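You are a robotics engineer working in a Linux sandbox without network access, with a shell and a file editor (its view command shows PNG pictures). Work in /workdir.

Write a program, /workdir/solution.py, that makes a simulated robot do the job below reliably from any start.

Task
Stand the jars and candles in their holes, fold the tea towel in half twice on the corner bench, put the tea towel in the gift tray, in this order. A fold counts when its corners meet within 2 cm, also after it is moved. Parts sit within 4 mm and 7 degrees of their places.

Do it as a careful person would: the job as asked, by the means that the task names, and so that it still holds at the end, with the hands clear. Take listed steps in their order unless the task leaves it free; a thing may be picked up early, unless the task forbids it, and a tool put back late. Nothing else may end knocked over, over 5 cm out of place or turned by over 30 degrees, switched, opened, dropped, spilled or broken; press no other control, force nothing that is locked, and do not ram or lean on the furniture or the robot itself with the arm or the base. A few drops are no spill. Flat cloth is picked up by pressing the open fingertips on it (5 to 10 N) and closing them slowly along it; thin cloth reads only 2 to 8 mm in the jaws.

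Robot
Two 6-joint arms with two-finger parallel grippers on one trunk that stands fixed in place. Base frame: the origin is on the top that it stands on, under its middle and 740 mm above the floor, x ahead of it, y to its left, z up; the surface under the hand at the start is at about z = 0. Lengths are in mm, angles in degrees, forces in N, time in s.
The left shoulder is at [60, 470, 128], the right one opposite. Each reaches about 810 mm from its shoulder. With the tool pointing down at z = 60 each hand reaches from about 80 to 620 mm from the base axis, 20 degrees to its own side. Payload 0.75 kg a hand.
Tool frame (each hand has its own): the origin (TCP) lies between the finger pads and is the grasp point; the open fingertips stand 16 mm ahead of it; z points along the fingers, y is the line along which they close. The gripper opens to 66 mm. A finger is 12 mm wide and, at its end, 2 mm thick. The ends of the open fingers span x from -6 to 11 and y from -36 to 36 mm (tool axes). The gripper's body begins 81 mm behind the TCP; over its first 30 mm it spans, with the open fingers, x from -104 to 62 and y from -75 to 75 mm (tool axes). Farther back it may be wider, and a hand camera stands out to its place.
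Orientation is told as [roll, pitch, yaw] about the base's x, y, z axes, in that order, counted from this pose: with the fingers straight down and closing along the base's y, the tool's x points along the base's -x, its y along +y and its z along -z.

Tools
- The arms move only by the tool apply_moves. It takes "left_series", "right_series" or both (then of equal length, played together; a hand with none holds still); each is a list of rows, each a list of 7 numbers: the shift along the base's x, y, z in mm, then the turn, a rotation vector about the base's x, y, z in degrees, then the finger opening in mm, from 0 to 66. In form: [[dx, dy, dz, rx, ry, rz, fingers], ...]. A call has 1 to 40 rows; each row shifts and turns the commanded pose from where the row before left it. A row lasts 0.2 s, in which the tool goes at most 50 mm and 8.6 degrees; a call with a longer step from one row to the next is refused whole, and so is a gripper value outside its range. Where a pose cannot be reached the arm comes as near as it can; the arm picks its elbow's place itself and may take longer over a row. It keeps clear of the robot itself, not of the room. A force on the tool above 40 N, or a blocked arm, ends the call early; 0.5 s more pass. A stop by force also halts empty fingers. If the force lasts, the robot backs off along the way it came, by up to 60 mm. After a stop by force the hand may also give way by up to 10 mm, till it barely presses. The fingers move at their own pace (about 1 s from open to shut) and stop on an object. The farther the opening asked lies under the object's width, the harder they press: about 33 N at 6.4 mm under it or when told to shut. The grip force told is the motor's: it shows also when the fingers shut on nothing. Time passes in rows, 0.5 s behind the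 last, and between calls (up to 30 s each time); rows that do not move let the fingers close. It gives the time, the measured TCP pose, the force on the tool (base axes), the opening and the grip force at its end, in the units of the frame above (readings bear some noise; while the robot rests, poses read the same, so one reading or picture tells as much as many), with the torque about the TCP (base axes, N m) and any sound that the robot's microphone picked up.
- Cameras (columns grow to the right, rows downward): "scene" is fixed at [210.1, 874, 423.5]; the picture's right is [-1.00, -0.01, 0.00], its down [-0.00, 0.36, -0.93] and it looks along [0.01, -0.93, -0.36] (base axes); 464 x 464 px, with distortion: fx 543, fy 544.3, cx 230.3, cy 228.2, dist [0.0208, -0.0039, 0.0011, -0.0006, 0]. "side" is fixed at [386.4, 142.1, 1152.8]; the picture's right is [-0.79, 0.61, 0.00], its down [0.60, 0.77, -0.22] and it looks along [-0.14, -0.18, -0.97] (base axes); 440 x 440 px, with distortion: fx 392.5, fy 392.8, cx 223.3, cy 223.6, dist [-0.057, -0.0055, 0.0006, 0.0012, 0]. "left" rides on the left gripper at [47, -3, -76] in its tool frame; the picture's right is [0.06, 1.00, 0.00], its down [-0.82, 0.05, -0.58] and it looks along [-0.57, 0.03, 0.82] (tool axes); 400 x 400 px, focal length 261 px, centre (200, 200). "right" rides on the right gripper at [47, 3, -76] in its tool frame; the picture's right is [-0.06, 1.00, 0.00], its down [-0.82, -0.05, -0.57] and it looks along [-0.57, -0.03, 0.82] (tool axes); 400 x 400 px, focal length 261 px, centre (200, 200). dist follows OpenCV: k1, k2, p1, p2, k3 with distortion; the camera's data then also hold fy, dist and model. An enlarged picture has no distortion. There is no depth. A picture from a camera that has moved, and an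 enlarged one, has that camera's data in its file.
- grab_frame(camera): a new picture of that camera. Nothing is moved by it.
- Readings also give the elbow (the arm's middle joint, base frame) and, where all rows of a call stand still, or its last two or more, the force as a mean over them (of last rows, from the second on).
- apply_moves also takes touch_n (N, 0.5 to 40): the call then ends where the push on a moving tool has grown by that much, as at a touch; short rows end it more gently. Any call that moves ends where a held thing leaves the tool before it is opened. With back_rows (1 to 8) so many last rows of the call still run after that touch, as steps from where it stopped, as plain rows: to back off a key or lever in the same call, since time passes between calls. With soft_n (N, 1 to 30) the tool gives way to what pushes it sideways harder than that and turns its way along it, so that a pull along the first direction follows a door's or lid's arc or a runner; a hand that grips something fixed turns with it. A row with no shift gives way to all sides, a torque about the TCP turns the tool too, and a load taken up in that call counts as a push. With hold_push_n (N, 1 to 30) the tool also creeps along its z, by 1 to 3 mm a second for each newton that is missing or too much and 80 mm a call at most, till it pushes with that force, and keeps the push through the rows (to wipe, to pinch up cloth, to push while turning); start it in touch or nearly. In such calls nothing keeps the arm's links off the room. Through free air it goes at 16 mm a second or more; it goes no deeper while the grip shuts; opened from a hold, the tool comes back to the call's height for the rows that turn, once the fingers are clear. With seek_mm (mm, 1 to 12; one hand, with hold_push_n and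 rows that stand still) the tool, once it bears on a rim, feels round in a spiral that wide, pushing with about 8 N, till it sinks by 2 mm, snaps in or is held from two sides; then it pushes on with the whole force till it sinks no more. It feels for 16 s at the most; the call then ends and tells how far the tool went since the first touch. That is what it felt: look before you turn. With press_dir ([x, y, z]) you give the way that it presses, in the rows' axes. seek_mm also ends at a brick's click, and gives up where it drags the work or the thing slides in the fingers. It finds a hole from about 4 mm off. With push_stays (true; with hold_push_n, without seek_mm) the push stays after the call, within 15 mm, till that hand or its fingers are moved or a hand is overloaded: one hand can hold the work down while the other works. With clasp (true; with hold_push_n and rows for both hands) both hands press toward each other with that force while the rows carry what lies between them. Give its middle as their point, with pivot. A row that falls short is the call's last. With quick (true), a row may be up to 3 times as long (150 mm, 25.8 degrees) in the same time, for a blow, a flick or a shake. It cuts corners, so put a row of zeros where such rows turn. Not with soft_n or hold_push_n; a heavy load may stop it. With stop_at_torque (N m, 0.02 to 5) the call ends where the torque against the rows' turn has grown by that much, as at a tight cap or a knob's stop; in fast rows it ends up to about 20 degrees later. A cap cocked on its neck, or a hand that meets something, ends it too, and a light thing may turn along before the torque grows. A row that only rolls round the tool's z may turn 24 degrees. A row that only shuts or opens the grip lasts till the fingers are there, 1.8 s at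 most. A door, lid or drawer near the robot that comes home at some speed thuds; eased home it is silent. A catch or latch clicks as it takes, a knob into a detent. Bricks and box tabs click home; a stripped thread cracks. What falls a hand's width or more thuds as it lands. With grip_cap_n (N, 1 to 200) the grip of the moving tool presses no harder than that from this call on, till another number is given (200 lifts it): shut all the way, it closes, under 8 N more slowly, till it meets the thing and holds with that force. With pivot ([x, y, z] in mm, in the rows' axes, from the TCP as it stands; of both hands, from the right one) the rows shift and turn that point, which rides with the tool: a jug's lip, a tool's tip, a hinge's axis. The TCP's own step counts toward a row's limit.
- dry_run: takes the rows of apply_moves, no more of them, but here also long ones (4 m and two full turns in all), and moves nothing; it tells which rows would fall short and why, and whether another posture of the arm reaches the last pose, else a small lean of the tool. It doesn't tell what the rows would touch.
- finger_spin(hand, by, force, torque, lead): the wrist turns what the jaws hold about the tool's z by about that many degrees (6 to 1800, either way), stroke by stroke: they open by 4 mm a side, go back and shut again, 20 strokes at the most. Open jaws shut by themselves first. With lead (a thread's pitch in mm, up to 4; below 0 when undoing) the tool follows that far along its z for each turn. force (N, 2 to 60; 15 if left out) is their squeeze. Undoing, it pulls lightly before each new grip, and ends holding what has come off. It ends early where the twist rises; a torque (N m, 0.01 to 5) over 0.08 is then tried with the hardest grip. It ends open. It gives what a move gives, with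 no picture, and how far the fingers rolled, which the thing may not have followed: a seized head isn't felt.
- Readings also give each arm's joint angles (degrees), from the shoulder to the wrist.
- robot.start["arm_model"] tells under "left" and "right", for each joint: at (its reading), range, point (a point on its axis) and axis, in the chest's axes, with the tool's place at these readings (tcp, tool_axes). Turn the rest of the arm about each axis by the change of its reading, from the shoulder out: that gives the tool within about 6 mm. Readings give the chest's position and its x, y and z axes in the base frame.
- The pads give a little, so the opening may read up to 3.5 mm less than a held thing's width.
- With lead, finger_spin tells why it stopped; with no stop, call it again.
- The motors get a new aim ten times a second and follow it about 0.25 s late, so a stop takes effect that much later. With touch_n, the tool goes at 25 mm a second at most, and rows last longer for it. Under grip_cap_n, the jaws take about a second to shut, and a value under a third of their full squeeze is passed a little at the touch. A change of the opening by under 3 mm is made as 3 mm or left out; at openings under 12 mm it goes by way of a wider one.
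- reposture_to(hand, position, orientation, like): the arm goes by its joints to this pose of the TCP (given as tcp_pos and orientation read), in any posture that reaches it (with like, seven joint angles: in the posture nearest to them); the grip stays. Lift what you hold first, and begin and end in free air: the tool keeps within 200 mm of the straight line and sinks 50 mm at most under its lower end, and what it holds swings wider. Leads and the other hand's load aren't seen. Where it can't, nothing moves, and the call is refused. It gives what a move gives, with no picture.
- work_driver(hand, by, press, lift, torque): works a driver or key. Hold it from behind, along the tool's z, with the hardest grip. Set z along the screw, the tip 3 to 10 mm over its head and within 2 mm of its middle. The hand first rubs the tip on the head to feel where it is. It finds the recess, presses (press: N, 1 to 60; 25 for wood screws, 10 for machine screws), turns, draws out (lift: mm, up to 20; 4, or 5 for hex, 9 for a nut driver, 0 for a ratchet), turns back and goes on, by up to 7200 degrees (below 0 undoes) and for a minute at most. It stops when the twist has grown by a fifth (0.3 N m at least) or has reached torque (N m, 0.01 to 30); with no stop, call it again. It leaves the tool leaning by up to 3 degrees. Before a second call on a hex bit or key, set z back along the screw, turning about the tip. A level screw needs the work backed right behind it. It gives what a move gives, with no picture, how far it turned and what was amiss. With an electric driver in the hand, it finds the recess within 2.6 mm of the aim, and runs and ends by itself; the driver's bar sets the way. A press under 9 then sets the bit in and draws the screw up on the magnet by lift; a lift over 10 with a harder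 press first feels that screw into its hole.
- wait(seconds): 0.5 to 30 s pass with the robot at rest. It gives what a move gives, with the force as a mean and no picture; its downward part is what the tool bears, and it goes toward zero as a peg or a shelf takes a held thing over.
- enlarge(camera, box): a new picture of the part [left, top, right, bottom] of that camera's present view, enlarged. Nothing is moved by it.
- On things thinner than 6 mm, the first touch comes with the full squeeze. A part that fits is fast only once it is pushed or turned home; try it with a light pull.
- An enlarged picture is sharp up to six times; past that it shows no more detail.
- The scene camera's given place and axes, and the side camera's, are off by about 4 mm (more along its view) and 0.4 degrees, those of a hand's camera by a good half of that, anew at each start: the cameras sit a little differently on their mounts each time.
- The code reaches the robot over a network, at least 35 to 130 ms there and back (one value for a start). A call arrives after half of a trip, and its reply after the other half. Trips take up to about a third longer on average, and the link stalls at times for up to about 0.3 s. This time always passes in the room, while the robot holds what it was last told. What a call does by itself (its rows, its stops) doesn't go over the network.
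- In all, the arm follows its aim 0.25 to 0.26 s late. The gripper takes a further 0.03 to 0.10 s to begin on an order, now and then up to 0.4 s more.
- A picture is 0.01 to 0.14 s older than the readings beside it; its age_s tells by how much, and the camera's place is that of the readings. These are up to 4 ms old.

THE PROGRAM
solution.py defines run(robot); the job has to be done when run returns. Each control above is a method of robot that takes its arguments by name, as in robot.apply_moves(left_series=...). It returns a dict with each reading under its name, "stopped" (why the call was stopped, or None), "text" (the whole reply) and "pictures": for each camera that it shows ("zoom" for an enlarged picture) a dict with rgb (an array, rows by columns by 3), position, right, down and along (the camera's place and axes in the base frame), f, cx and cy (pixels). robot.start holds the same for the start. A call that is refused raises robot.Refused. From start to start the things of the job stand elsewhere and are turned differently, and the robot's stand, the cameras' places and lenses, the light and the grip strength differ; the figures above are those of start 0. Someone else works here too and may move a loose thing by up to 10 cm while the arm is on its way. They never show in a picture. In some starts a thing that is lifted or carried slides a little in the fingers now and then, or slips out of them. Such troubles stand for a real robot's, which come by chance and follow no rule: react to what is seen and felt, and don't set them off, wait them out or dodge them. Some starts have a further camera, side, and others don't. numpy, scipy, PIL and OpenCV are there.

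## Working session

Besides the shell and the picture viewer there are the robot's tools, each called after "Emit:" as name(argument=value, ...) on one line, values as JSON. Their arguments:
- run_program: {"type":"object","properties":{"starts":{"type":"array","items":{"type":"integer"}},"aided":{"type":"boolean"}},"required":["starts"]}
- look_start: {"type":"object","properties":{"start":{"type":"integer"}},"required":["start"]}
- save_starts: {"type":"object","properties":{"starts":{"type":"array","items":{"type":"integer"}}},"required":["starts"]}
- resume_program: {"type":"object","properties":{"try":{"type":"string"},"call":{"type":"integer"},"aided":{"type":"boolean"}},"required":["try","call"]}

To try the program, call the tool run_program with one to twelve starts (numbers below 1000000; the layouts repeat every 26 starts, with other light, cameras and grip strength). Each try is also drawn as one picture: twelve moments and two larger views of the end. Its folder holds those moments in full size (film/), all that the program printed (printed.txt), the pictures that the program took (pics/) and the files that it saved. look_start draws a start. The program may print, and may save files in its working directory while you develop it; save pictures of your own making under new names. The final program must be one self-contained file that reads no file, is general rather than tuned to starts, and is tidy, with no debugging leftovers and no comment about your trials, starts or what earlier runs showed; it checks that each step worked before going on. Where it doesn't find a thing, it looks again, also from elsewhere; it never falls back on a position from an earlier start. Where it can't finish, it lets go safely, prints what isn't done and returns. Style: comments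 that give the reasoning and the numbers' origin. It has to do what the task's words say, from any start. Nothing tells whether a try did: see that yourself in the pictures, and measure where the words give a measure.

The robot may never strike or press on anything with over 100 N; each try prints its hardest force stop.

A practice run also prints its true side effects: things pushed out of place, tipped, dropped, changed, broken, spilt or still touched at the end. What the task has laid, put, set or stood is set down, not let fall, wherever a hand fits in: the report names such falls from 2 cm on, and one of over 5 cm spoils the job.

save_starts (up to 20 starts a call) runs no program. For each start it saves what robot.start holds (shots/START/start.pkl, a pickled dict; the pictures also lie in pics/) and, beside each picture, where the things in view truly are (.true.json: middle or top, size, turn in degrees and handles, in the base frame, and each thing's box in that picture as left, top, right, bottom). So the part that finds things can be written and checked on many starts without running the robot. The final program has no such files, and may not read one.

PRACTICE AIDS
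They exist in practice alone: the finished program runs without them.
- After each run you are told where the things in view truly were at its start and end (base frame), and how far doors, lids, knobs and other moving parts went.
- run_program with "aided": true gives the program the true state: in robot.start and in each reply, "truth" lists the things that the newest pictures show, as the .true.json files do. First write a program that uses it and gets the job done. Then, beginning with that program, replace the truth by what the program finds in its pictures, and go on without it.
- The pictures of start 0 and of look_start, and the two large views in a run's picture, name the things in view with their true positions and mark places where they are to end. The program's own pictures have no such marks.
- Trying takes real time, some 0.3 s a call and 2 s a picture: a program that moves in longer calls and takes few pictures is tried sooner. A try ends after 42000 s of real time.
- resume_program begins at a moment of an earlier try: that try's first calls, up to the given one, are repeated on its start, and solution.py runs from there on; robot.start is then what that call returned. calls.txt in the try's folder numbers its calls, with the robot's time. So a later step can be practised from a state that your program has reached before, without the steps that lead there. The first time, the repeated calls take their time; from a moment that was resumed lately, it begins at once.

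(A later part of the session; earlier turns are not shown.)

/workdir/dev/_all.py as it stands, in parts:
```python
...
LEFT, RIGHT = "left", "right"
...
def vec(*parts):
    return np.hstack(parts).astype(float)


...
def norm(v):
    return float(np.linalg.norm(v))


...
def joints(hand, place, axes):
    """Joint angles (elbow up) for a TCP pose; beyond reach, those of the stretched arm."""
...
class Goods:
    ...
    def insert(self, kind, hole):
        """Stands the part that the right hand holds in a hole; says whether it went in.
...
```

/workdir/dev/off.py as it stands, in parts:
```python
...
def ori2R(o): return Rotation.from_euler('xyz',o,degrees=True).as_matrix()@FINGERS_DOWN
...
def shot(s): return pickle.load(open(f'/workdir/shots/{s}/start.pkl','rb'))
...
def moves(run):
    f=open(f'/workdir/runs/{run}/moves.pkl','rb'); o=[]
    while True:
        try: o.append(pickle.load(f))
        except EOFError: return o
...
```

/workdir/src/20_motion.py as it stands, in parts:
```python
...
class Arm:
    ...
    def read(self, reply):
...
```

View /workdir/viz/a.png

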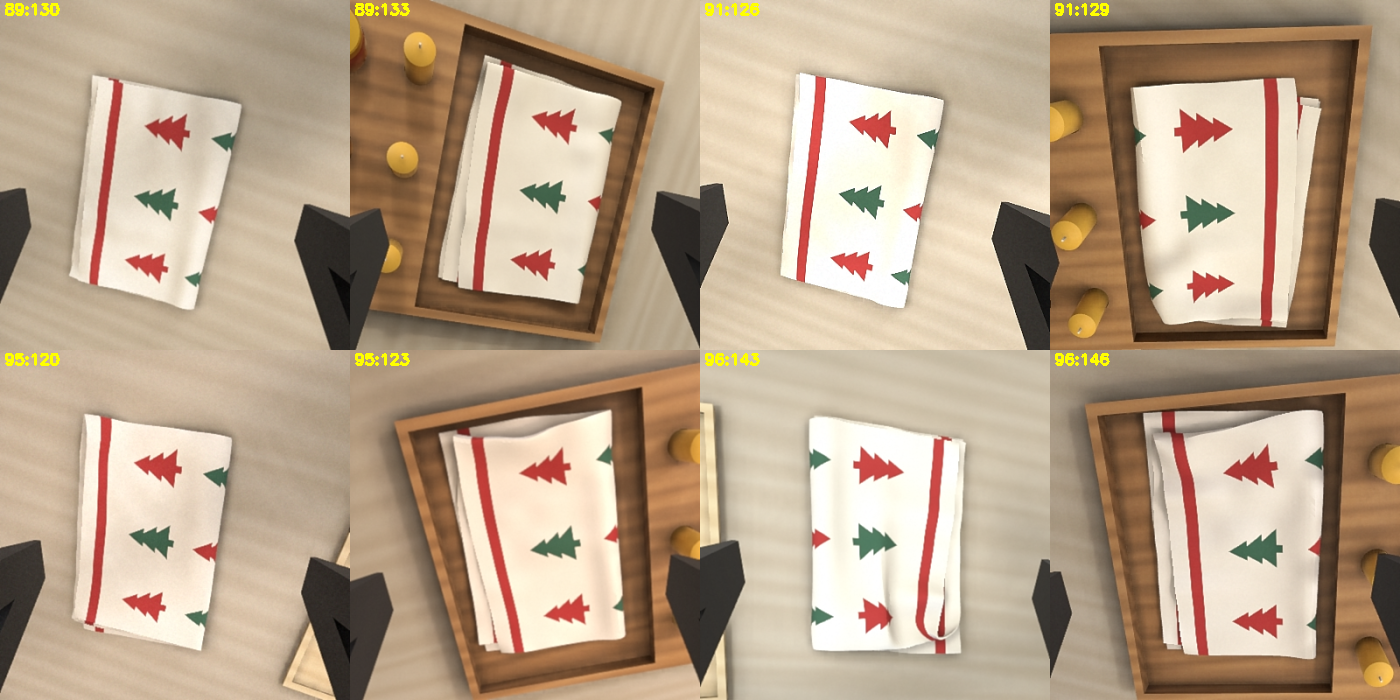

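```bash
cd /workdir && cat > dev/t114.py <<'EOF'
import sys,re,glob,numpy as np
def C(l):
    m=re.findall(r"\((-?\d+),(-?\d+),(-?\d+)\)",l[:l.rfind(' gaps')]); return np.array(m[-4:],float)
def rel(l,ang):
    a=np.radians(ang); R=np.array([[np.cos(a),np.sin(a),0],[-np.sin(a),np.cos(a),0],[0,0,1]]); Q=C(l)@R.T
    return ' '.join('(%3d,%3d)'%tuple((Q[i]-Q[0])[:2]) for i in (1,2,3))+' max %2d'%max(np.linalg.norm(p-q) for p in Q for q in Q)
for d in sorted(sum([glob.glob(f'/workdir/runs/{r}_start*') for r in sys.argv[1:]],[])):
    try: L=open(d+'/notes.txt').read().split('\n')
    except: continue
    for i,l in enumerate(L):
        if ' take_quarter ' in l:
            A=[x for x in L[:i] if 'QUARTER' in x][-1]; B=[x for x in L[i:] if 'QUARTER' in x]
            if not B or 'gaps' not in B[0]: continue
            B=B[0]
            def pose(x):
                m=re.search(r"\((-?\d+),(-?\d+),0\)', (-?\d+), (\d+), (\d+)",x); v=[float(t) for t in m.groups()]
                if (C(x)[0,:2]-v[:2])@[np.cos(np.radians(v[2])),np.sin(np.radians(v[2]))]<0: v[2]+=180
                return v
            a,b=pose(A),pose(B); v=[x for x in L[:i+8] if 'VARIANT' in x]
            print(d.split('/')[-1].replace('_start','/'),'bite',re.search(r'Quarter (\d+)',l).group(1),'op',l.split()[-1],'|',rel(A,a[2]),'|',rel(B,b[2]),'| at (%d,%d) dir %d %dx%d'%(b[0],b[1],(b[2]+90+180)%360-180,b[3],b[4]),v[-1].split('VARIANT')[1] if v else '')
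EOF
python3 dev/t114.py 146 148 150 151 152 154; sed -n 1,212p src/20_motion.py
```

```text
146/52 bite 26 op 4.0 | (  3, -2) (  0, -3) ( -1, -3) max  7 | ( -3,  1) (  0, -1) ( -6,  2) max  9 | at (314,-484) dir -6 139x204 
146/61 bite 26 op 3.9 | ( -1,  0) (  0, -4) (-12,  0) max 13 | ( -5,  3) (  0,  1) (-10,  7) max 13 | at (457,-298) dir -27 141x205 
146/62 bite 26 op 3.1 | (  3, -2) (  8, -7) (  2,-10) max 13 | (  1,  4) (  5,  0) ( -6,  5) max 13 | at (414,-285) dir -42 142x203 
146/72 bite 26 op 4.2 | (  4,  0) (  4, -3) (  0, -4) max  8 | (  0,  4) (  4, -2) ( -5,  2) max 11 | at (448,-412) dir -100 141x205 
146/73 bite 26 op 4.0 | (  1,  0) (  5, -4) ( -3, -2) max  8 | (  0,  1) (  5, -7) (-10,  0) max 17 | at (425,-315) dir -76 143x205 
146/74 bite 44 op 3.0 | (  0,  0) (  6,-13) (  1,-14) max 16 | (-91,  5) (-84, -7) (-72,-17) max 91 | at (363,-305) dir 153 137x202 
146/77 bite 26 op 3.6 | (  4, -2) (  6, -2) (  0, -1) max  8 | (  1,  1) (  3,  3) ( -4,  5) max  8 | at (311,-421) dir -17 141x203 
148/79 bite 26 op 3.6 | (  4, -2) (-11,  0) (-13,  0) max 18 | (  3,  0) ( -1, -1) ( -6,  3) max 10 | at (467,-405) dir -116 141x204 
148/80 bite 26 op 3.1 | (  2,  1) (  1,  8) ( -1,  5) max  9 | (  0,  2) ( -1,  1) (-10,  5) max 12 | at (386,-371) dir -78 142x201 
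148/82 bite 26 op 3.3 | (  0,  1) ( -5, -7) (-25,  0) max 26 | ( -1,  6) (  6,-11) (-18,  0) max 27 | at (393,-418) dir 147 143x206 
148/83 bite 26 op 3.8 | (  2,  0) ( -1,  1) ( -6,  0) max  9 | ( -1,  2) (  2, -1) ( -8,  2) max 11 | at (452,-408) dir -131 139x203 
148/84 bite 26 op 3.1 | (  1,  0) (  2, -3) (-10, -1) max 13 | ( -5,  4) (  3, -6) ( -8,  0) max 13 | at (357,-401) dir -59 142x206 
148/85 bite 26 op 3.5 | (  1, -2) (  4, -3) (  1, -4) max  6 | (  1,  0) (  5, -5) ( -3,  0) max  9 | at (352,-373) dir -84 141x205 
148/86 bite 26 op 4.0 | (  1, -2) (  2,-11) ( -2,-11) max 13 | ( -3,  3) (  3,-11) ( -5, -2) max 17 | at (369,-319) dir -116 143x213 
150/82 bite 26 op 3.3 | (  0,  0) ( -6,  0) (-17,  2) max 19 | ( -3,  1) ( -5,  2) (-21,  9) max 24 | at (378,-419) dir 151 140x208 
154/89 bite 26 op 3.2 | (  1,  2) (  0,  0) (-11,  1) max 17 | ( -1, 13) ( -4, 14) (-21, 18) max 28 | at (393,-338) dir -90 143x207 
154/90 bite 26 op 3.2 | (  0,  0) ( -1,  1) ( -7,  0) max  9 | ( -3,  2) ( -2,  4) (-12,  6) max 15 | at (363,-425) dir -176 140x207 
154/91 bite 26 op 3.4 | (  0,  0) (  0, -3) ( -7, -1) max  8 | ( -2,  2) (  0, -4) (-21, 14) max 30 | at (356,-293) dir -157 141x212 
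154/92 bite 26 op 3.5 | (  0, -2) (  1, -3) ( -6,  4) max 11 | ( -2,  0) (  3, -4) ( -6,  1) max 11 | at (342,-334) dir -91 140x205 
154/94 bite 26 op 3.7 | (  3,  2) (  4, -4) ( -1, -3) max  8 | (  1,  4) (  6,  0) ( -5,  5) max 13 | at (390,-365) dir -93 141x205 
154/95 bite 26 op 4.3 | ( 12, -7) ( 12,-11) (  8,-14) max 17 | (  0,  1) (  5, -7) (-14,  5) max 24 | at (345,-461) dir -12 144x206 
154/96 bite 26 op 4.0 | (  2,  3) (  1,  0) ( -4, -1) max 11 | ( -1,  6) (  0, -1) (-18, 10) max 22 | at (333,-508) dir 11 142x208 


# ---------------------------------------------------------------- moving

ROW_TIME, ROW_TURN, MAX_ROWS = 0.2, 7.8, 40


def parked(hand):
    return vec(300, 330 * SIDE[hand], 280), tool_axes(0)


class Arm:
    """One arm: its last reading, and how far each joint's command stands ahead of it (its play).

    The command itself is never told. For each joint, a Kalman filter over the play and the
    friction's size learns both from where the free arm comes to rest."""

    def __init__(self, hand):
        self.hand = hand
        self.play, self.friction = np.zeros(6), np.ones(6)
        self.doubt = np.tile(np.diag([1.0, 0.25 ** 2]), (6, 1, 1))
        self.asked_opening = None
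        self.bias = PoseBias(hand)

    def read(self, reply):
        get = lambda name: reply[f"{self.hand}_{name}"]
        self.read_place = vec(get("tcp_pos"))
        self.read_axes = Rotation.from_euler("xyz", get("orientation"), degrees=True).as_matrix() @ FINGERS_DOWN
        self.force = vec(get("wrist_force"))
        self.opening = get("opening")
        self.grip = get("grasp_force")
        if self.asked_opening is None:
            self.asked_opening = 0.0 if self.grip > 5 else min(self.opening, 66.0)

    @property
    def pose(self):
        return self.bias.true_pose(self.read_place, self.read_axes)

    @property
    def place(self):
        return self.pose[0]

    @property
    def axes(self):
        return self.pose[1]

    def command(self, q):
        frames, _, _, tcp = links(self.hand, q + joint_lag(self.hand, q)[0] + self.play)
        return tcp, frames[5]

    def rows(self, poses, opening):
        """Rows that take the arm through `poses` (as read), with the joints' lag allowed for."""
        q = joints(self.hand, self.read_place, self.read_axes)
        place, axes = self.command(q)
        rows, play = [], self.play
        for pose in poses:
            next_q = joints(self.hand, *pose)
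            friction = joint_lag(self.hand, next_q)[1] * self.friction
            self.play = np.clip(self.play + 5 * (next_q - q), -friction, friction)
            next_place, next_axes = self.command(next_q)
            rows.append(vec(next_place - place, rotvec(next_axes @ axes.T), opening).tolist())
            q, place, axes = next_q, next_place, next_axes
        self.play = play
        return rows

    def moved(self, rows, reply, bearing):
        """Takes a move's reply; what the rows asked and the joints did not follow is their play."""
        before = expected = joints(self.hand, self.read_place, self.read_axes)
        place, axes = self.command(before)
        for row in rows:
            place, axes = place + row[:3], turn(row[3:6]) @ axes
            asked = joints(self.hand, place, axes)
            weight, friction = joint_lag(self.hand, expected)
            way = np.clip((asked - weight - expected) / (friction * self.friction), -1, 1)
            expected = asked - weight - way * friction * self.friction
        self.read(reply)
        self.asked_opening = rows[-1][6]
        q = joints(self.hand, self.read_place, self.read_axes)
        weight, friction = joint_lag(self.hand, q)
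        self.play = asked - q - weight
        if reply["stopped"] or f"{self.hand} hand out of reach" in reply["text"]:
            self.play = np.clip(-weight, -friction, friction)
        elif not bearing:
            self.doubt[:, 0, 0] += (0.15 * friction) ** 2 * (abs(q - before).sum() / 20 + 0.1)
            for j in range(6):
                if abs(q[j] - before[j]) > 0.08 and abs(way[j]) > 0.9:
                    self.learn_play(j, np.sign(way[j]) * friction[j])
                elif abs(self.play[j]) > friction[j] * self.friction[j]:
                    self.learn_play(j, np.sign(self.play[j]) * friction[j])

    def learn_play(self, j, edge):
        """Joint j was dragged along, so its play is truly at this edge of the friction's band."""
        slopes, noise = vec(1, edge), (0.3 * abs(edge) + 0.02) ** 2
        surprise = self.play[j] - edge * self.friction[j]
        if surprise ** 2 > 6 * (slopes @ self.doubt[j] @ slopes + noise):
            # The robot has shifted the command by itself, as it does to keep up a push.
            self.doubt[j, 0, 0] += 25 * surprise ** 2
        gain = self.doubt[j] @ slopes / (slopes @ self.doubt[j] @ slopes + noise)
        self.doubt[j] -= np.outer(gain, slopes @ self.doubt[j])
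        self.play[j] -= gain[0] * surprise
        self.friction[j] = np.clip(self.friction[j] + gain[1] * surprise, 0.4, 1.8)


class Body:
    """Moves the two arms along straight lines between true poses."""

    def __init__(self, robot):
        self.robot = robot
        self.arm = {hand: Arm(hand) for hand in HANDS}
        for arm in self.arm.values():
            arm.read(robot.start)

    def apply(self, series, bearing=False, **options):
        """Plays rows for one hand or both; gives why they were stopped, or None.

        `bearing` tells that the move ends against something, which says nothing about friction."""
        parts = np.max([[np.ceil(max(norm(row[:3]) / 49.5, norm(row[3:6]) / 8.5, 1)) for row in rows]
                        for rows in series.values()], axis=0).astype(int).tolist()
        series = {hand: [[v / n for v in row[:6]] + row[6:] for row, n in zip(rows, parts) for _ in range(n)]
                  for hand, rows in series.items()}
        count = len(next(iter(series.values())))
        for first in range(0, count, MAX_ROWS):
            part = {hand: rows[first:first + MAX_ROWS] for hand, rows in series.items()}
            reply = self.robot.apply_moves(**{f"{hand}_series": rows for hand, rows in part.items()}, **options)
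            for hand, arm in self.arm.items():
                if hand in part:
                    arm.moved(part[hand], reply, bearing or "hold_push_n" in options)
                else:
                    arm.read(reply)
            self.reply = reply
            if reply["stopped"]:
                return reply["stopped"]
        return None

    def follow(self, paths, speed=220.0, opening=None, rest=1, **options):
        """Takes each hand in `paths` through its list of (place, axes), the hands in step."""
        knots = {}
        for hand, path in paths.items():
            arm = self.arm[hand]
            places, axes = zip((arm.read_place, arm.read_axes), *(arm.bias.read_pose(*pose) for pose in path))
            knots[hand] = np.array(places), Rotation.from_matrix(np.array(axes))
        length = np.max([np.maximum(np.linalg.norm(np.diff(places, axis=0), axis=1) / (speed * ROW_TIME),
                                    np.degrees((turns[1:] * turns[:-1].inv()).magnitude()) / ROW_TURN)
                         for places, turns in knots.values()], axis=0)
        times = vec(0, np.cumsum(np.maximum(length, 1e-3)))
        ticks = np.linspace(0, times[-1], int(np.ceil(times[-1])) + 1)[1:]
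        series = {}
        for hand, (places, turns) in knots.items():
            arm = self.arm[hand]
            poses = zip(np.array([np.interp(ticks, times, column) for column in places.T]).T,
                        Slerp(times, turns)(ticks).as_matrix())
            asked = arm.asked_opening if opening is None else opening
            series[hand] = arm.rows(poses, asked) + [[0] * 6 + [asked]] * rest
        return self.apply(series, **options)

    def move(self, hand, place, axes=None, **options):
        axes = self.arm[hand].axes if axes is None else axes
        return self.follow({hand: [(vec(place), axes)]}, **options)

    def route(self, hand, goal, height, spread):
        """Up to `height`, outward by `spread`, by the joints to the same beside the goal, and in to it."""
        ends = [within_reach(hand, vec(place[:2], height), axes) if place[2] < height else (place, axes)
                for place, axes in (self.arm[hand].pose, goal)]
        floor = min(place[2] for place, _ in ends)
        aside = [joints(hand, place + [0, SIDE[hand] * spread, 0], axes) for place, axes in ends]
        between = [links(hand, q) for q in np.linspace(*aside, 14)]
        between = [(vec(tcp[:2], max(tcp[2], floor)), frames[5]) for frames, _, _, tcp in between]
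        return [ends[0]] + between + [ends[1], goal]

    def routes(self, goals, height):
        """The most direct routes for the hands in `goals` on which the arms keep apart.

        If need be, they use up the 15 mm by which the hands' balls are too large."""
        still = {hand: self.arm[hand].pose for hand in HANDS if hand not in goals}
        for gap, (spread, lift) in product((20, 0, -15), ((0, 0), (70, 0), (150, 0), (150, 120), (240, 120))):
            paths = {hand: self.route(hand, goal, height + lift, spread) for hand, goal in goals.items()}
            gaps = [clearance({**still, **dict(zip(paths, poses))}, 40) for poses in zip(*paths.values())]
            if min(gaps) >= min(gap, gaps[0] - 3, gaps[-1] - 3):
                return paths
        raise Trouble("the arms are in each other's way")

    def travel(self, goals, height=150.0, **options):
        """Moves to the poses in `goals`, not sideways below `height`.

        Up there the joints go straight to their goal, so no joint leaves its range on the way.
        A row that brushes the end of the reach ends its call; the rest is then planned anew."""
        for _ in range(3):
            stopped = self.follow(self.routes(goals, height), **options)
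            if stopped or all(norm(self.arm[hand].place - pose[0]) < 25 for hand, pose in goals.items()):
                break
        return stopped

    def park(self, hands=HANDS, **options):
        return self.travel({hand: parked(hand) for hand in hands}, **options)

    def settle(self, goals, tolerance=2.0, tries=3, **options):
        """Moves to the poses in `goals` and takes up what the soft joints leave over."""
        for _ in range(tries):
            stopped = self.follow({hand: [pose] for hand, pose in goals.items()}, rest=1, **options)
            goals = {hand: pose for hand, pose in goals.items()
                     if norm(self.arm[hand].place - pose[0]) > tolerance}
            if stopped or not goals:
                return stopped
        return None

    def shift(self, shifts, rows=1, **options):
        """Shifts the command as it stands, as is needed while a hand bears on something."""
        return self.apply({hand: [vec(vec(by) / rows, 0, 0, 0, self.arm[hand].asked_opening).tolist()] * rows
                           for hand, by in shifts.items()}, **options)

    def fingers(self, hands, openings, **options):
        return self.apply({hand: [[0] * 6 + [float(o)] for o in openings] for hand in hands}, **options)
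```

```bash
cd /workdir && sed -n 20,170p src/10_core.py; sed -n 60,140p src/75_site.py
```

```text
class Slip(Exception):
    """A hand missed the towel or lost it."""


# ---------------------------------------------------------------- geometry

def vec(*parts):
    return np.hstack(parts).astype(float)


def on_bench(v):
    return vec(v[:2], 0)


def norm(v):
    return float(np.linalg.norm(v))


def unit(v):
    return np.asarray(v, float) / max(norm(v), 1e-9)


def wrap(angle):
    return (angle + 180.0) % 360.0 - 180.0


def heading(v):
    return float(np.degrees(np.arctan2(v[1], v[0])))


def toward(angle):
    return np.array([np.cos(np.radians(angle)), np.sin(np.radians(angle)), 0.0])


def turn(rotvec):
    return cv2.Rodrigues(np.radians(np.asarray(rotvec, float)))[0]


def rotvec(matrix):
    return Rotation.from_matrix(matrix).as_rotvec(degrees=True)


def turn_y(angle):
    return turn([0, angle, 0])


def turn_z(angle):
    return turn([0, 0, angle])


FINGERS_DOWN = np.diag([-1.0, 1.0, -1.0])


def tool_axes(yaw, lean=0.0):
    """Tool axes with the hand camera facing `yaw` and the fingers leaning that way by `lean`.

    The lean is about the closing line, so both fingertips stay at one height."""
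    return turn_z(yaw) @ turn_y(-lean) @ FINGERS_DOWN


# ---------------------------------------------------------------- arm kinematics

# From robot.start["arm_model"]: the elbow lies 300 mm along and 60 mm ahead of the upper arm,
# the wrist's middle 300 mm beyond it and the TCP 200 mm beyond that.
SHOULDER = {hand: vec(60, 470 * SIDE[hand], 128) for hand in HANDS}
UPPER_ARM, FOREARM, HAND_LENGTH = vec(60, 0, 300), 300.0, 200.0
FINGERTIP = 16.0
# The joints' ranges with a margin. The shoulder leans back by 28 degrees at most, which keeps
# the elbow off the wall and the cabinet; the wrist stays off its singular straight posture.
JOINT_LOW = vec(-40, -28, 19, -145, 12, -168)
JOINT_HIGH = vec(115, 67, 163, 145, 122, 168)


def links(hand, q):
    """The axes of each link, and the places of elbow, wrist and TCP, at joint angles q."""
    s = -SIDE[hand]
    frames = [turn_z(s * q[0])]
    for step in (turn_y(q[1]), turn_y(q[2]), turn_z(s * q[3]), turn_y(q[4]), turn_z(s * q[5])):
        frames.append(frames[-1] @ step)
    elbow = SHOULDER[hand] + frames[1] @ UPPER_ARM
    wrist = elbow + FOREARM * frames[2][:, 2]
    return frames, elbow, wrist, wrist + HAND_LENGTH * frames[5][:, 2]


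def joints(hand, place, axes):
    """Joint angles (elbow up) for a TCP pose; beyond reach, those of the stretched arm."""
    s = -SIDE[hand]
    w = place - HAND_LENGTH * axes[:, 2] - SHOULDER[hand]
    upper = norm(UPPER_ARM)
    bend = np.arccos(np.clip((w @ w - upper ** 2 - FOREARM ** 2) / (2 * upper * FOREARM), -1, 1))
    rise = np.arctan2(np.hypot(w[0], w[1]), w[2]) - np.arctan2(
        FOREARM * np.sin(bend), upper + FOREARM * np.cos(bend))
    q1 = np.degrees(rise - np.arctan2(UPPER_ARM[0], UPPER_ARM[2]))
    pitch = np.degrees(rise + bend)
    m = (turn_z(heading(w)) @ turn_y(pitch)).T @ axes
    return vec(s * heading(w), q1, pitch - q1, s * heading(m[:, 2]),
               np.degrees(np.arccos(np.clip(m[2, 2], -1, 1))), s * heading((-m[2, 0], m[2, 1])))


def joint_margin(hand, place, axes):
    """Degrees left to the nearest end of a joint's range; below 0 if out of reach."""
    q = joints(hand, place, axes)
    return float(min((q - JOINT_LOW).min(), (JOINT_HIGH - q).min()))


def within_reach(hand, place, axes):
    """The pose, drawn level toward the shoulder as far as it takes to keep the elbow from straightening."""
    wrist = place - HAND_LENGTH * axes[:, 2] - SHOULDER[hand]
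    beyond = norm(wrist[:2]) - np.sqrt(max(597 ** 2 - wrist[2] ** 2, 0))
    return place - max(beyond, 0) * unit(on_bench(wrist)), axes


def joint_lag(hand, q):
    """How far each joint's command stands from the joint: by weight, and either way by friction.

    Fitted to resting readings: both grow with the lever of the links that a joint carries."""
    frames, *places = links(hand, q)
    elbow, wrist, tcp = ((place - SHOULDER[hand]) @ frames[0][:, 0] / 400 for place in places)
    outer = 0.77 * wrist + 0.23 * tcp
    sag = vec(0, 0.45 * elbow + 0.9 * outer, 0.55 * (outer - elbow), 0, 0, 0)
    return -sag, vec(0.1, 0.42, 0.1, 0.06, 0.2, 0.08) + vec(0, 0.47, 0.8, 0, 0, 0) * abs(sag)


# The hand as balls (x, y, z, radius) in tool axes, from the given sizes and from pictures: one shut
# finger from its tip on; then the rail, motor, hand camera, the wide mount opposite to it, and wrist.
FINGER_BALLS = np.array([[4, 1, 8, 9], [2, 10, -15, 17], [-2, 17, -42, 25]], float)
HAND_BALLS = np.array([[-10, 55, -75, 38], [-10, -55, -75, 38], [-12, 0, -80, 38], [-15, 0, -115, 42],
                       [48, 0, -78, 18], [-65, 0, -120, 25], [-100, 0, -110, 28], [0, 0, -160, 45],
                       [0, 0, -200, 45]], float)
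# The trunk: a post 100 mm high, and a mast that leans back from it.
TRUNK_BALLS = np.array([[0, 0, z, 52] for z in (10, 45, 80)] + [[-0.3 * z, 0, 100 + z, 28] for z in range(30, 500, 35)])


def arm_balls(hand, place, axes, opening):
    _, elbow, wrist, _ = links(hand, joints(hand, place, axes))
    finger = FINGER_BALLS + [0, opening / 2, 0, 0]
    own = np.vstack([finger, finger * [1, -1, 1, 1], HAND_BALLS])
    forearm = [vec(wrist + share * (elbow - wrist), 35) for share in np.linspace(0.15, 1, 7)]
    return np.vstack([np.c_[place + own[:, :3] @ axes.T, own[:, 3]], forearm])


def ball_gap(these, those):
    return float((np.linalg.norm(these[:, None, :3] - those[:, :3], axis=2) - these[:, 3:] - those[:, 3]).min())


def clearance(poses, opening=66.0):
    """The least gap that arms in these poses leave to each other and to the trunk."""
    balls = [arm_balls(hand, *pose, opening) for hand, pose in poses.items()]
    return min(ball_gap(these, those) for these, those in combinations(balls + [TRUNK_BALLS], 2))
        """The least gap that an arm in this pose leaves to any of these things."""
        balls, tray = arm_balls(hand, *pose, opening), self.eyes.tray
        places, radii = balls[:, :3], balls[:, 3]
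        tall = [(tray.to_base(at, 0), PART_RADIUS[kind]) for kind, at in HOLES]
        tall += [(part.middle, part.radius + 5) for part in self.loose_parts]
        prisms = [(np.maximum(tray.distance(places), -tray.distance(places, BAY_MIDDLE, BAY_HALF)), TRAY_TOP),
                  (self.board_gap(places), BOARD_TOP)]
        prisms += [(np.linalg.norm((places - foot)[:, :2], axis=1) - radius, PARTS_TOP) for foot, radius in tall]
        gaps = [np.hypot(np.maximum(beside, 0), np.maximum(places[:, 2] - top, 0)) - radii for beside, top in prisms]
        # The balls behind the fingers are some 15 mm larger than the hand.
        above_bench = (places[:, 2] - radii)[2 * len(FINGER_BALLS):] + 15
        # Where the tray stands farther to the right, so does the wall.
        wall_y = min(WALL_Y, tray.to_base(TRAY_CORNERS, 0)[:, 1].min() - 20)
        walls = np.minimum(WALL_X - places[:, 0], places[:, 1] - wall_y) - radii
        return min(np.min(gaps), above_bench.min(), walls.min(), ball_gap(balls, TRUNK_BALLS))

    def lack(self, steps, opening):
        """By how many mm or degrees the worst of these sets of poses is out of reach or too near to something."""
        return max(max(2 - joint_margin(hand, *pose), 5 - self.room(hand, pose, opening), 0)
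                   + max(8 - clearance(poses, opening), 0) for poses in steps for hand, pose in poses.items())

    def crowding(self, middles, angle, half):
        """How badly a rectangle of cloth at each of these places would run against something."""
        gaps = self.gap(np.asarray(middles)[..., None, :] + rectangle((0, 0), angle, half, 16))
        return np.maximum(14 - gaps.min(-1), 0) ** 2 / 14 + 0.05 * np.maximum(40 - gaps.min(-1), 0)

    def way_for(self, half, start, goal, handles):
        """The least crowded way for a rectangle of cloth between two poses (middle, angle).

        It goes in steps of up to 10 degrees and 30 mm, and keeps its `handles` well within reach."""
        plan = Plan((120, -200), (470, 300), 10.0)
        turned = wrap(goal[1] - start[1])
        angles = start[1] + turned * vec([0] * 4, np.linspace(0, 1, int(abs(turned) / 10) + 2), [1] * 4)
        effort = 0.15 * (np.mgrid[-3:4, -3:4] ** 2).sum(0)
        totals = [np.linalg.norm(plan.points(0) - start[0], axis=2) ** 2]
        for angle in angles:
            cost = self.crowding(plan.points(0), angle, half)
            for hand, handle in handles.items():
                places = plan.points(0) + turn_z(angle) @ handle
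                cost += np.maximum(170 - np.linalg.norm(places, axis=2), 0)
                cost += np.maximum(np.linalg.norm(places - on_bench(SHOULDER[hand]), axis=2) - 590, 0)
            totals.append(cost + ndimage.grey_erosion(totals[-1], structure=-effort, mode="nearest"))
        way = [goal]
        for total, angle in zip(totals[:0:-1], angles[::-1]):
            step = ((plan.points(0) - way[-1][0]) ** 2).sum(2) / plan.step ** 2
            way.append((plan.points(0).reshape(-1, 3)[(total + 0.15 * step + 1e3 * (step > 19)).argmin()], angle))
        return [start] + way[::-1]

    def best_ways(self, ways, opening):
        """Picks from each hand's list of (cost, poses) so that all is within reach and keeps clear.

        Gives the poses for each hand, and by how many mm or degrees the best choice still falls short."""
        def lack(hand, poses):
            rolls = [joints(hand, *pose)[5] for pose in poses]
            wraps_round = np.abs(np.diff(rolls)).max(initial=0) > 150
            return (max(2 - min(joint_margin(hand, *pose) for pose in poses), 0) + 50 * wraps_round
                    + max(5 - min(self.room(hand, pose, opening) for pose in poses), 0))

        ranked = [sorted(((cost + 10 * (short := lack(hand, poses)), short, poses) for cost, poses in options),
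                         key=lambda way: way[0])[:20] for hand, options in ways.items()]
        best = (np.inf, np.inf, None)
        for choice in sorted(product(*ranked), key=lambda choice: sum(way[0] for way in choice)):
            cost, short = (sum(way[i] for way in choice) for i in (0, 1))
            if cost >= best[0]:
                break
            paths = dict(zip(ways, (way[2] for way in choice)))
            close = max(10 - min(clearance(dict(zip(paths, poses)), opening) for poses in zip(*paths.values())), 0)
            best = min(best, (cost + 10 * close, short + close, paths), key=lambda entry: entry[0])
        return best[2], best[1]

    def lane(self):
        """The middle and heading of the roomiest place for the flat towel that both hands reach, and the gap it leaves."""
        def gap(y, angle):
            return self.gap(rectangle((320, y), angle, (LENGTH / 2, WIDTH / 2), 24)).min()

        def score(place):
            room = gap(*place)
            return min(room, 15) + 0.2 * min(room, 45) - 0.1 * abs(place[0] - 20) - 0.4 * abs(place[1])

        y, angle = max(product(range(-60, 171, 4), range(-12, 13, 2)), key=score)
        return vec(320, y, 0), float(angle), gap(y, angle)
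```

```bash
cd /workdir && cat dev/devlib.py | head -70; sed -n '/^#433/,/^#447/p' runs/154_start93/notes.txt | cut -c1-220; ls runs/154_start93 | grep -v '^[kp][0-9]'
```

```text
# development wrapper: logs calls, truth and pictures
import pickle, json, cv2, numpy as np, time, os
np.set_printoptions(precision=1,suppress=True,linewidth=200)
class Spy:
    def __init__(s,robot,savepics=False):
        s._r=robot; s.start=robot.start; s.Refused=robot.Refused; s.truth=robot.start.get('truth'); s.n=0; s.np=0
        s.f=open('log.txt','w',buffering=1); s.clock=robot.start.get('clock',0); s.last=robot.start; s.savepics=savepics; s.tag=''
    def log(s,*a): print(*a,file=s.f)
    def __getattr__(s,name):
        fn=getattr(s._r,name)
        def call(**kw):
            s.n+=1
            try: r=fn(**kw)
            except s.Refused as e:
                s.log(f'#{s.n} {name} REFUSED {e}'); raise
            s.truth=r.get('truth',s.truth)
            if 'clock' in r:
                s.clock=r['clock']; s.last=r
                with open('moves.pkl','ab') as f: pickle.dump((name,kw,{k:v for k,v in r.items() if k not in('pictures','text','truth')}),f)
                o={k:(len(v) if k.endswith('series') else v) for k,v in kw.items()}
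                hs=[h for h in('left','right') if h+'_series' in kw] or ['left','right']
                s.log(f'#{s.n} t={s.clock} {name[:5]}',' '.join(f'{k[:6]}={v}' for k,v in o.items()),' | '.join(f"{h[0]} {r[h+'_tcp_pos']} {r[h+'_orientation']} F{r[h+'_wrist_force']} o{r[h+'_opening']} g{r[h+'_grasp_force']}" for h in hs))
                extra=[l for l in r['text'].split('\n') if not l.startswith(('clock','left_','right_','chest','left joints','right joints'))]
                if extra: s.log('   TEXT',extra)
            if r.get('pictures'):
                s.np+=1; p=list(r['pictures'].values())[0]
                s.log(f'#{s.n} pic {s.np} {kw} {s.tag}')
                pickle.dump(dict(pic={k:v for k,v in p.items() if k!='rgb'},kw=kw,tag=s.tag,call=s.n,last={k:v for k,v in s.last.items() if k not in('pictures','text','truth','arm_model')},truth=s.truth),open(f'p{s.np:03d}.pkl','wb'))
                cv2.imwrite(f'p{s.np:03d}.png',p['rgb'][:,:,::-1])
            return r
        return call
    def thing(s,name): return [t for t in s.truth if t['name']==name]
    def corners(s): return np.array(s.thing('tea towel')[0]['own_corners'])
    def towel(s,msg=''):
        t=s.thing('tea towel')[0]; m=f"   towel {msg} {[[int(v) for v in c] for c in t['own_corners']]} open {t['lies_open']} top {t['top_z']} "+str({k:v for k,v in t.items() if k not in('name','own_corners','lies_open','top_z','corners','box','centre')} or '')
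        s.log(m); print(m); return t
    def zoomat(s,cam,p,half):
        c=s.start['pictures'].get(cam) if cam in('scene','side') else None
        if c is None:
            c=s.grab_frame(camera=cam)['pictures'][cam]
            if cam in ('scene','side'): s.start['pictures'][cam]=c
        q=np.array([c['right'],c['down'],c['along']])@(np.array(p)-c['position']); u=c['f']*q[:2]/q[2]+[c['cx'],c['cy']]; r=c['f']*half/q[2]
        W=c['rgb'].shape[0]; r=min(r,W/2-1); u=np.clip(u,r,W-r)
        return s.enlarge(camera=cam,box=[int(v) for v in(u[0]-r,u[1]-r,u[0]+r,u[1]+r)])
#433 t781 QUARTER [120] ('(400,21,0)', -5, 141, 201, 0.95) (487,113,1) (491,115,2) (491,110,7) (484,114,8) gaps [4, 8, 7, 7, 7, 9]
#438 t800 REACH left  row 23: joint 2 at its end (1 is at the shoulder); short by 2.0 mm and
#439 t801 REACH left  row 1: joint 2 at its end (1 is at the shoulder); short by 9.0 mm and 
#441 t808 QUARTER [121] ('(406,6,0)', -79, 141, 201, 0.96) (521,-41,1) (522,-44,2) (520,-45,7) (523,-38,7) gaps [3, 7, 7, 5, 7, 7]
#444 t815 STOP stopped in row 16 (left hand): the arm was blocked; the commanded pose is now the measured
#446 t817 REACH left  row 1: joint 3 at its end (1 is at the shoulder); short by 6.0 mm and 
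#447 t818 REACH left  row 1: joint 3 at its end (1 is at the shoulder); short by 11.0 mm and
cal.pkl
calls.txt
film
film.png
log.txt
moves.pkl
notes.txt
pics
printed.txt
site.pkl
solution.py
```

```bash
cd /workdir && cat > dev/t115.py <<'EOF'
import sys; sys.path.insert(0,'/workdir/dev')
from off import *
import re
run,lo,hi=sys.argv[1],float(sys.argv[2]),float(sys.argv[3])
for name,kw,r in moves(run):
    if lo<=r['clock']<=hi:
        p,a=vec(r['left_tcp_pos']),ori2R(r['left_orientation'])
        print(r['clock'],len(kw.get('left_series',[])),p.round(),vec(r['left_orientation']).round(),'q',vec(r['left_joint angles']).round(),'model',joints(LEFT,p,a).round(),vec(r['left_elbow']).round(),str(r['stopped'])[:20])
print([(j['at'],j['range']) for j in shot(0)['arm_model']['left']['joints']] if 'joints' in shot(0)['arm_model']['left'] else shot(0)['arm_model']['left'])
EOF
python3 dev/t115.py 154_start93 785 822; grep -n "REACH" runs/14[68]_start*/notes.txt runs/154_start9[0-24-6]/notes.txt | grep "joint" | cut -c1-150
```

```text
791.5 20 [377.  89.  73.] [ -0. -16. -61.] q [ 49.  22.   0.  92.   5.  51. -15.] model [ 49.  22.  92.   5.  51. -15.] [170. 345. 385.] None
792.8 3 [378.  90.  37.] [  0. -17. -61.] q [ 49.  24.   0.  95.   5.  44. -15.] model [ 49.  24.  95.   5.  44. -15.] [178. 336. 376.] None
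794.2 4 [378.  89.  23.] [  0. -17. -61.] q [ 49.  26.   0.  96.   5.  42. -16.] model [ 49.  26.  96.   5.  42. -16.] [182. 331. 372.] None
795.2 2 [378.  89.  23.] [ -0. -17. -61.] q [ 49.  26.   0.  96.   5.  42. -16.] model [ 49.  26.  96.   5.  42. -16.] [182. 331. 372.] None
800.5 28 [479.  58.  28.] [   0.  -17. -143.] q [  39.   67.    0.   18.   17.   99. -102.] model [  39.   67.   18.   17.   99. -101.] [293. 282. 191.] None
801.3 4 [477.  59.  24.] [  -1.  -17. -143.] q [  39.   68.    0.   17.   17.  100. -102.] model [  39.   68.   16.   17.  100. -101.] [293. 280. 186.] None
807.8 28 [366.  88. 318.] [-16.  15.   6.] q [ 43.  38.   0.  15.  26. 121.  65.] model [ 43.  38.  16.  25. 121.  65.] [231. 312. 326.] None
809.6 0 [366.  88. 322.] [-17.  14.   5.] q [ 43.  39.   0.  13.  26. 122.  65.] model [ 43.  40.  11.  26. 122.  65.] [233. 311. 323.] None
815.4 16 [337.  -3. 159.] [  0.   3. -74.] q [ 60.  60.   0.   3.  -1. 120. -14.] model [ 60.  52.  20.  -1. 111. -14.] [205. 219. 225.] stopped in row 16 (l
817.2 8 [338.  -3. 167.] [  1.   2. -74.] q [ 60.  60.   0.   2.  -1. 120. -14.] model [ 60.  51.  20.  -1. 110. -14.] [205. 219. 226.] None
818.1 7 [338.  -4. 164.] [  1.   2. -74.] q [ 60.  60.   0.   2.  -1. 119. -15.] model [ 60.  51.  21.  -1. 110. -14.] [205. 219. 226.] None
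818.9 7 [339.  -5. 165.] [  1.   2. -74.] q [ 60.  60.   0.   2.  -1. 119. -15.] model [ 60.  51.  21.  -1. 110. -14.] [205. 219. 226.] None
819.8 9 [339.  -5. 163.] [  1.   2. -74.] q [ 60.  60.   0.   2.  -1. 119. -15.] model [ 60.  51.  21.  -1. 110. -14.] [205. 219. 225.] None
820.7 21 [340.  -6. 172.] [  1.   1. -74.] q [ 60.  58.   0.   5.  -2. 117. -15.] model [ 60.  51.  18.  -2. 110. -15.] [203. 222. 236.] None
821.7 3 [340.  -6. 181.] [  2.  -1. -74.] q [ 60.  59.   0.   2.  -2. 118. -15.] model [ 60.  50.  20.  -1. 109. -15.] [203. 221. 233.] None
{'at': [53.06, 22.52, 0.0, 61.1, -0.06, 97.17, 52.98], 'range': [[-175.0, 175.0], [-104.0, 70.0], [0.0, 0.0], [2.0, 178.0], [-175.0, 175.0], [-105.0, 126.0], [-175.0, 175.0]], 'point': [[60.0, 470.0, -48.0], [60.0, 470.0, 0.0], [60.0, 470.0, 0.0], [162.1, 334.2, 254.3], [281.6, 175.3, 276.6], [341.3, 95.9, 287.7], [340.5, 97.1, 182.9]], 'axis': [[0.0, 0.0, -1.0], [0.7993, 0.601, 0.0], [0.0, 0.0, 0.0], [0.7993, 0.601, 0.0], [-0.5973, 0.7943, -0.1111], [0.7992, 0.6011, 0.0011], [0.0074, -0.0117, 0.9999]], 'slides': [False, False, False, False, False, False, False], 'tcp': [339.9, 98.2, 87.9], 'tool_axes': [[-1.0, 0.0004, 0.0066], [0.0005, 0.9999, 0.0117], [-0.0066, 0.0117, -0.9999]]}
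runs/146_start75/notes.txt:40:#510 t985 REACH left  row 1: joint 2 at its end (1 is at the shoulder); short by 14.0 mm and
runs/154_start96/notes.txt:46:#551 t1014 REACH left  row 2: joint 2 at its end (1 is at the shoulder); short by 10.0 mm and
```

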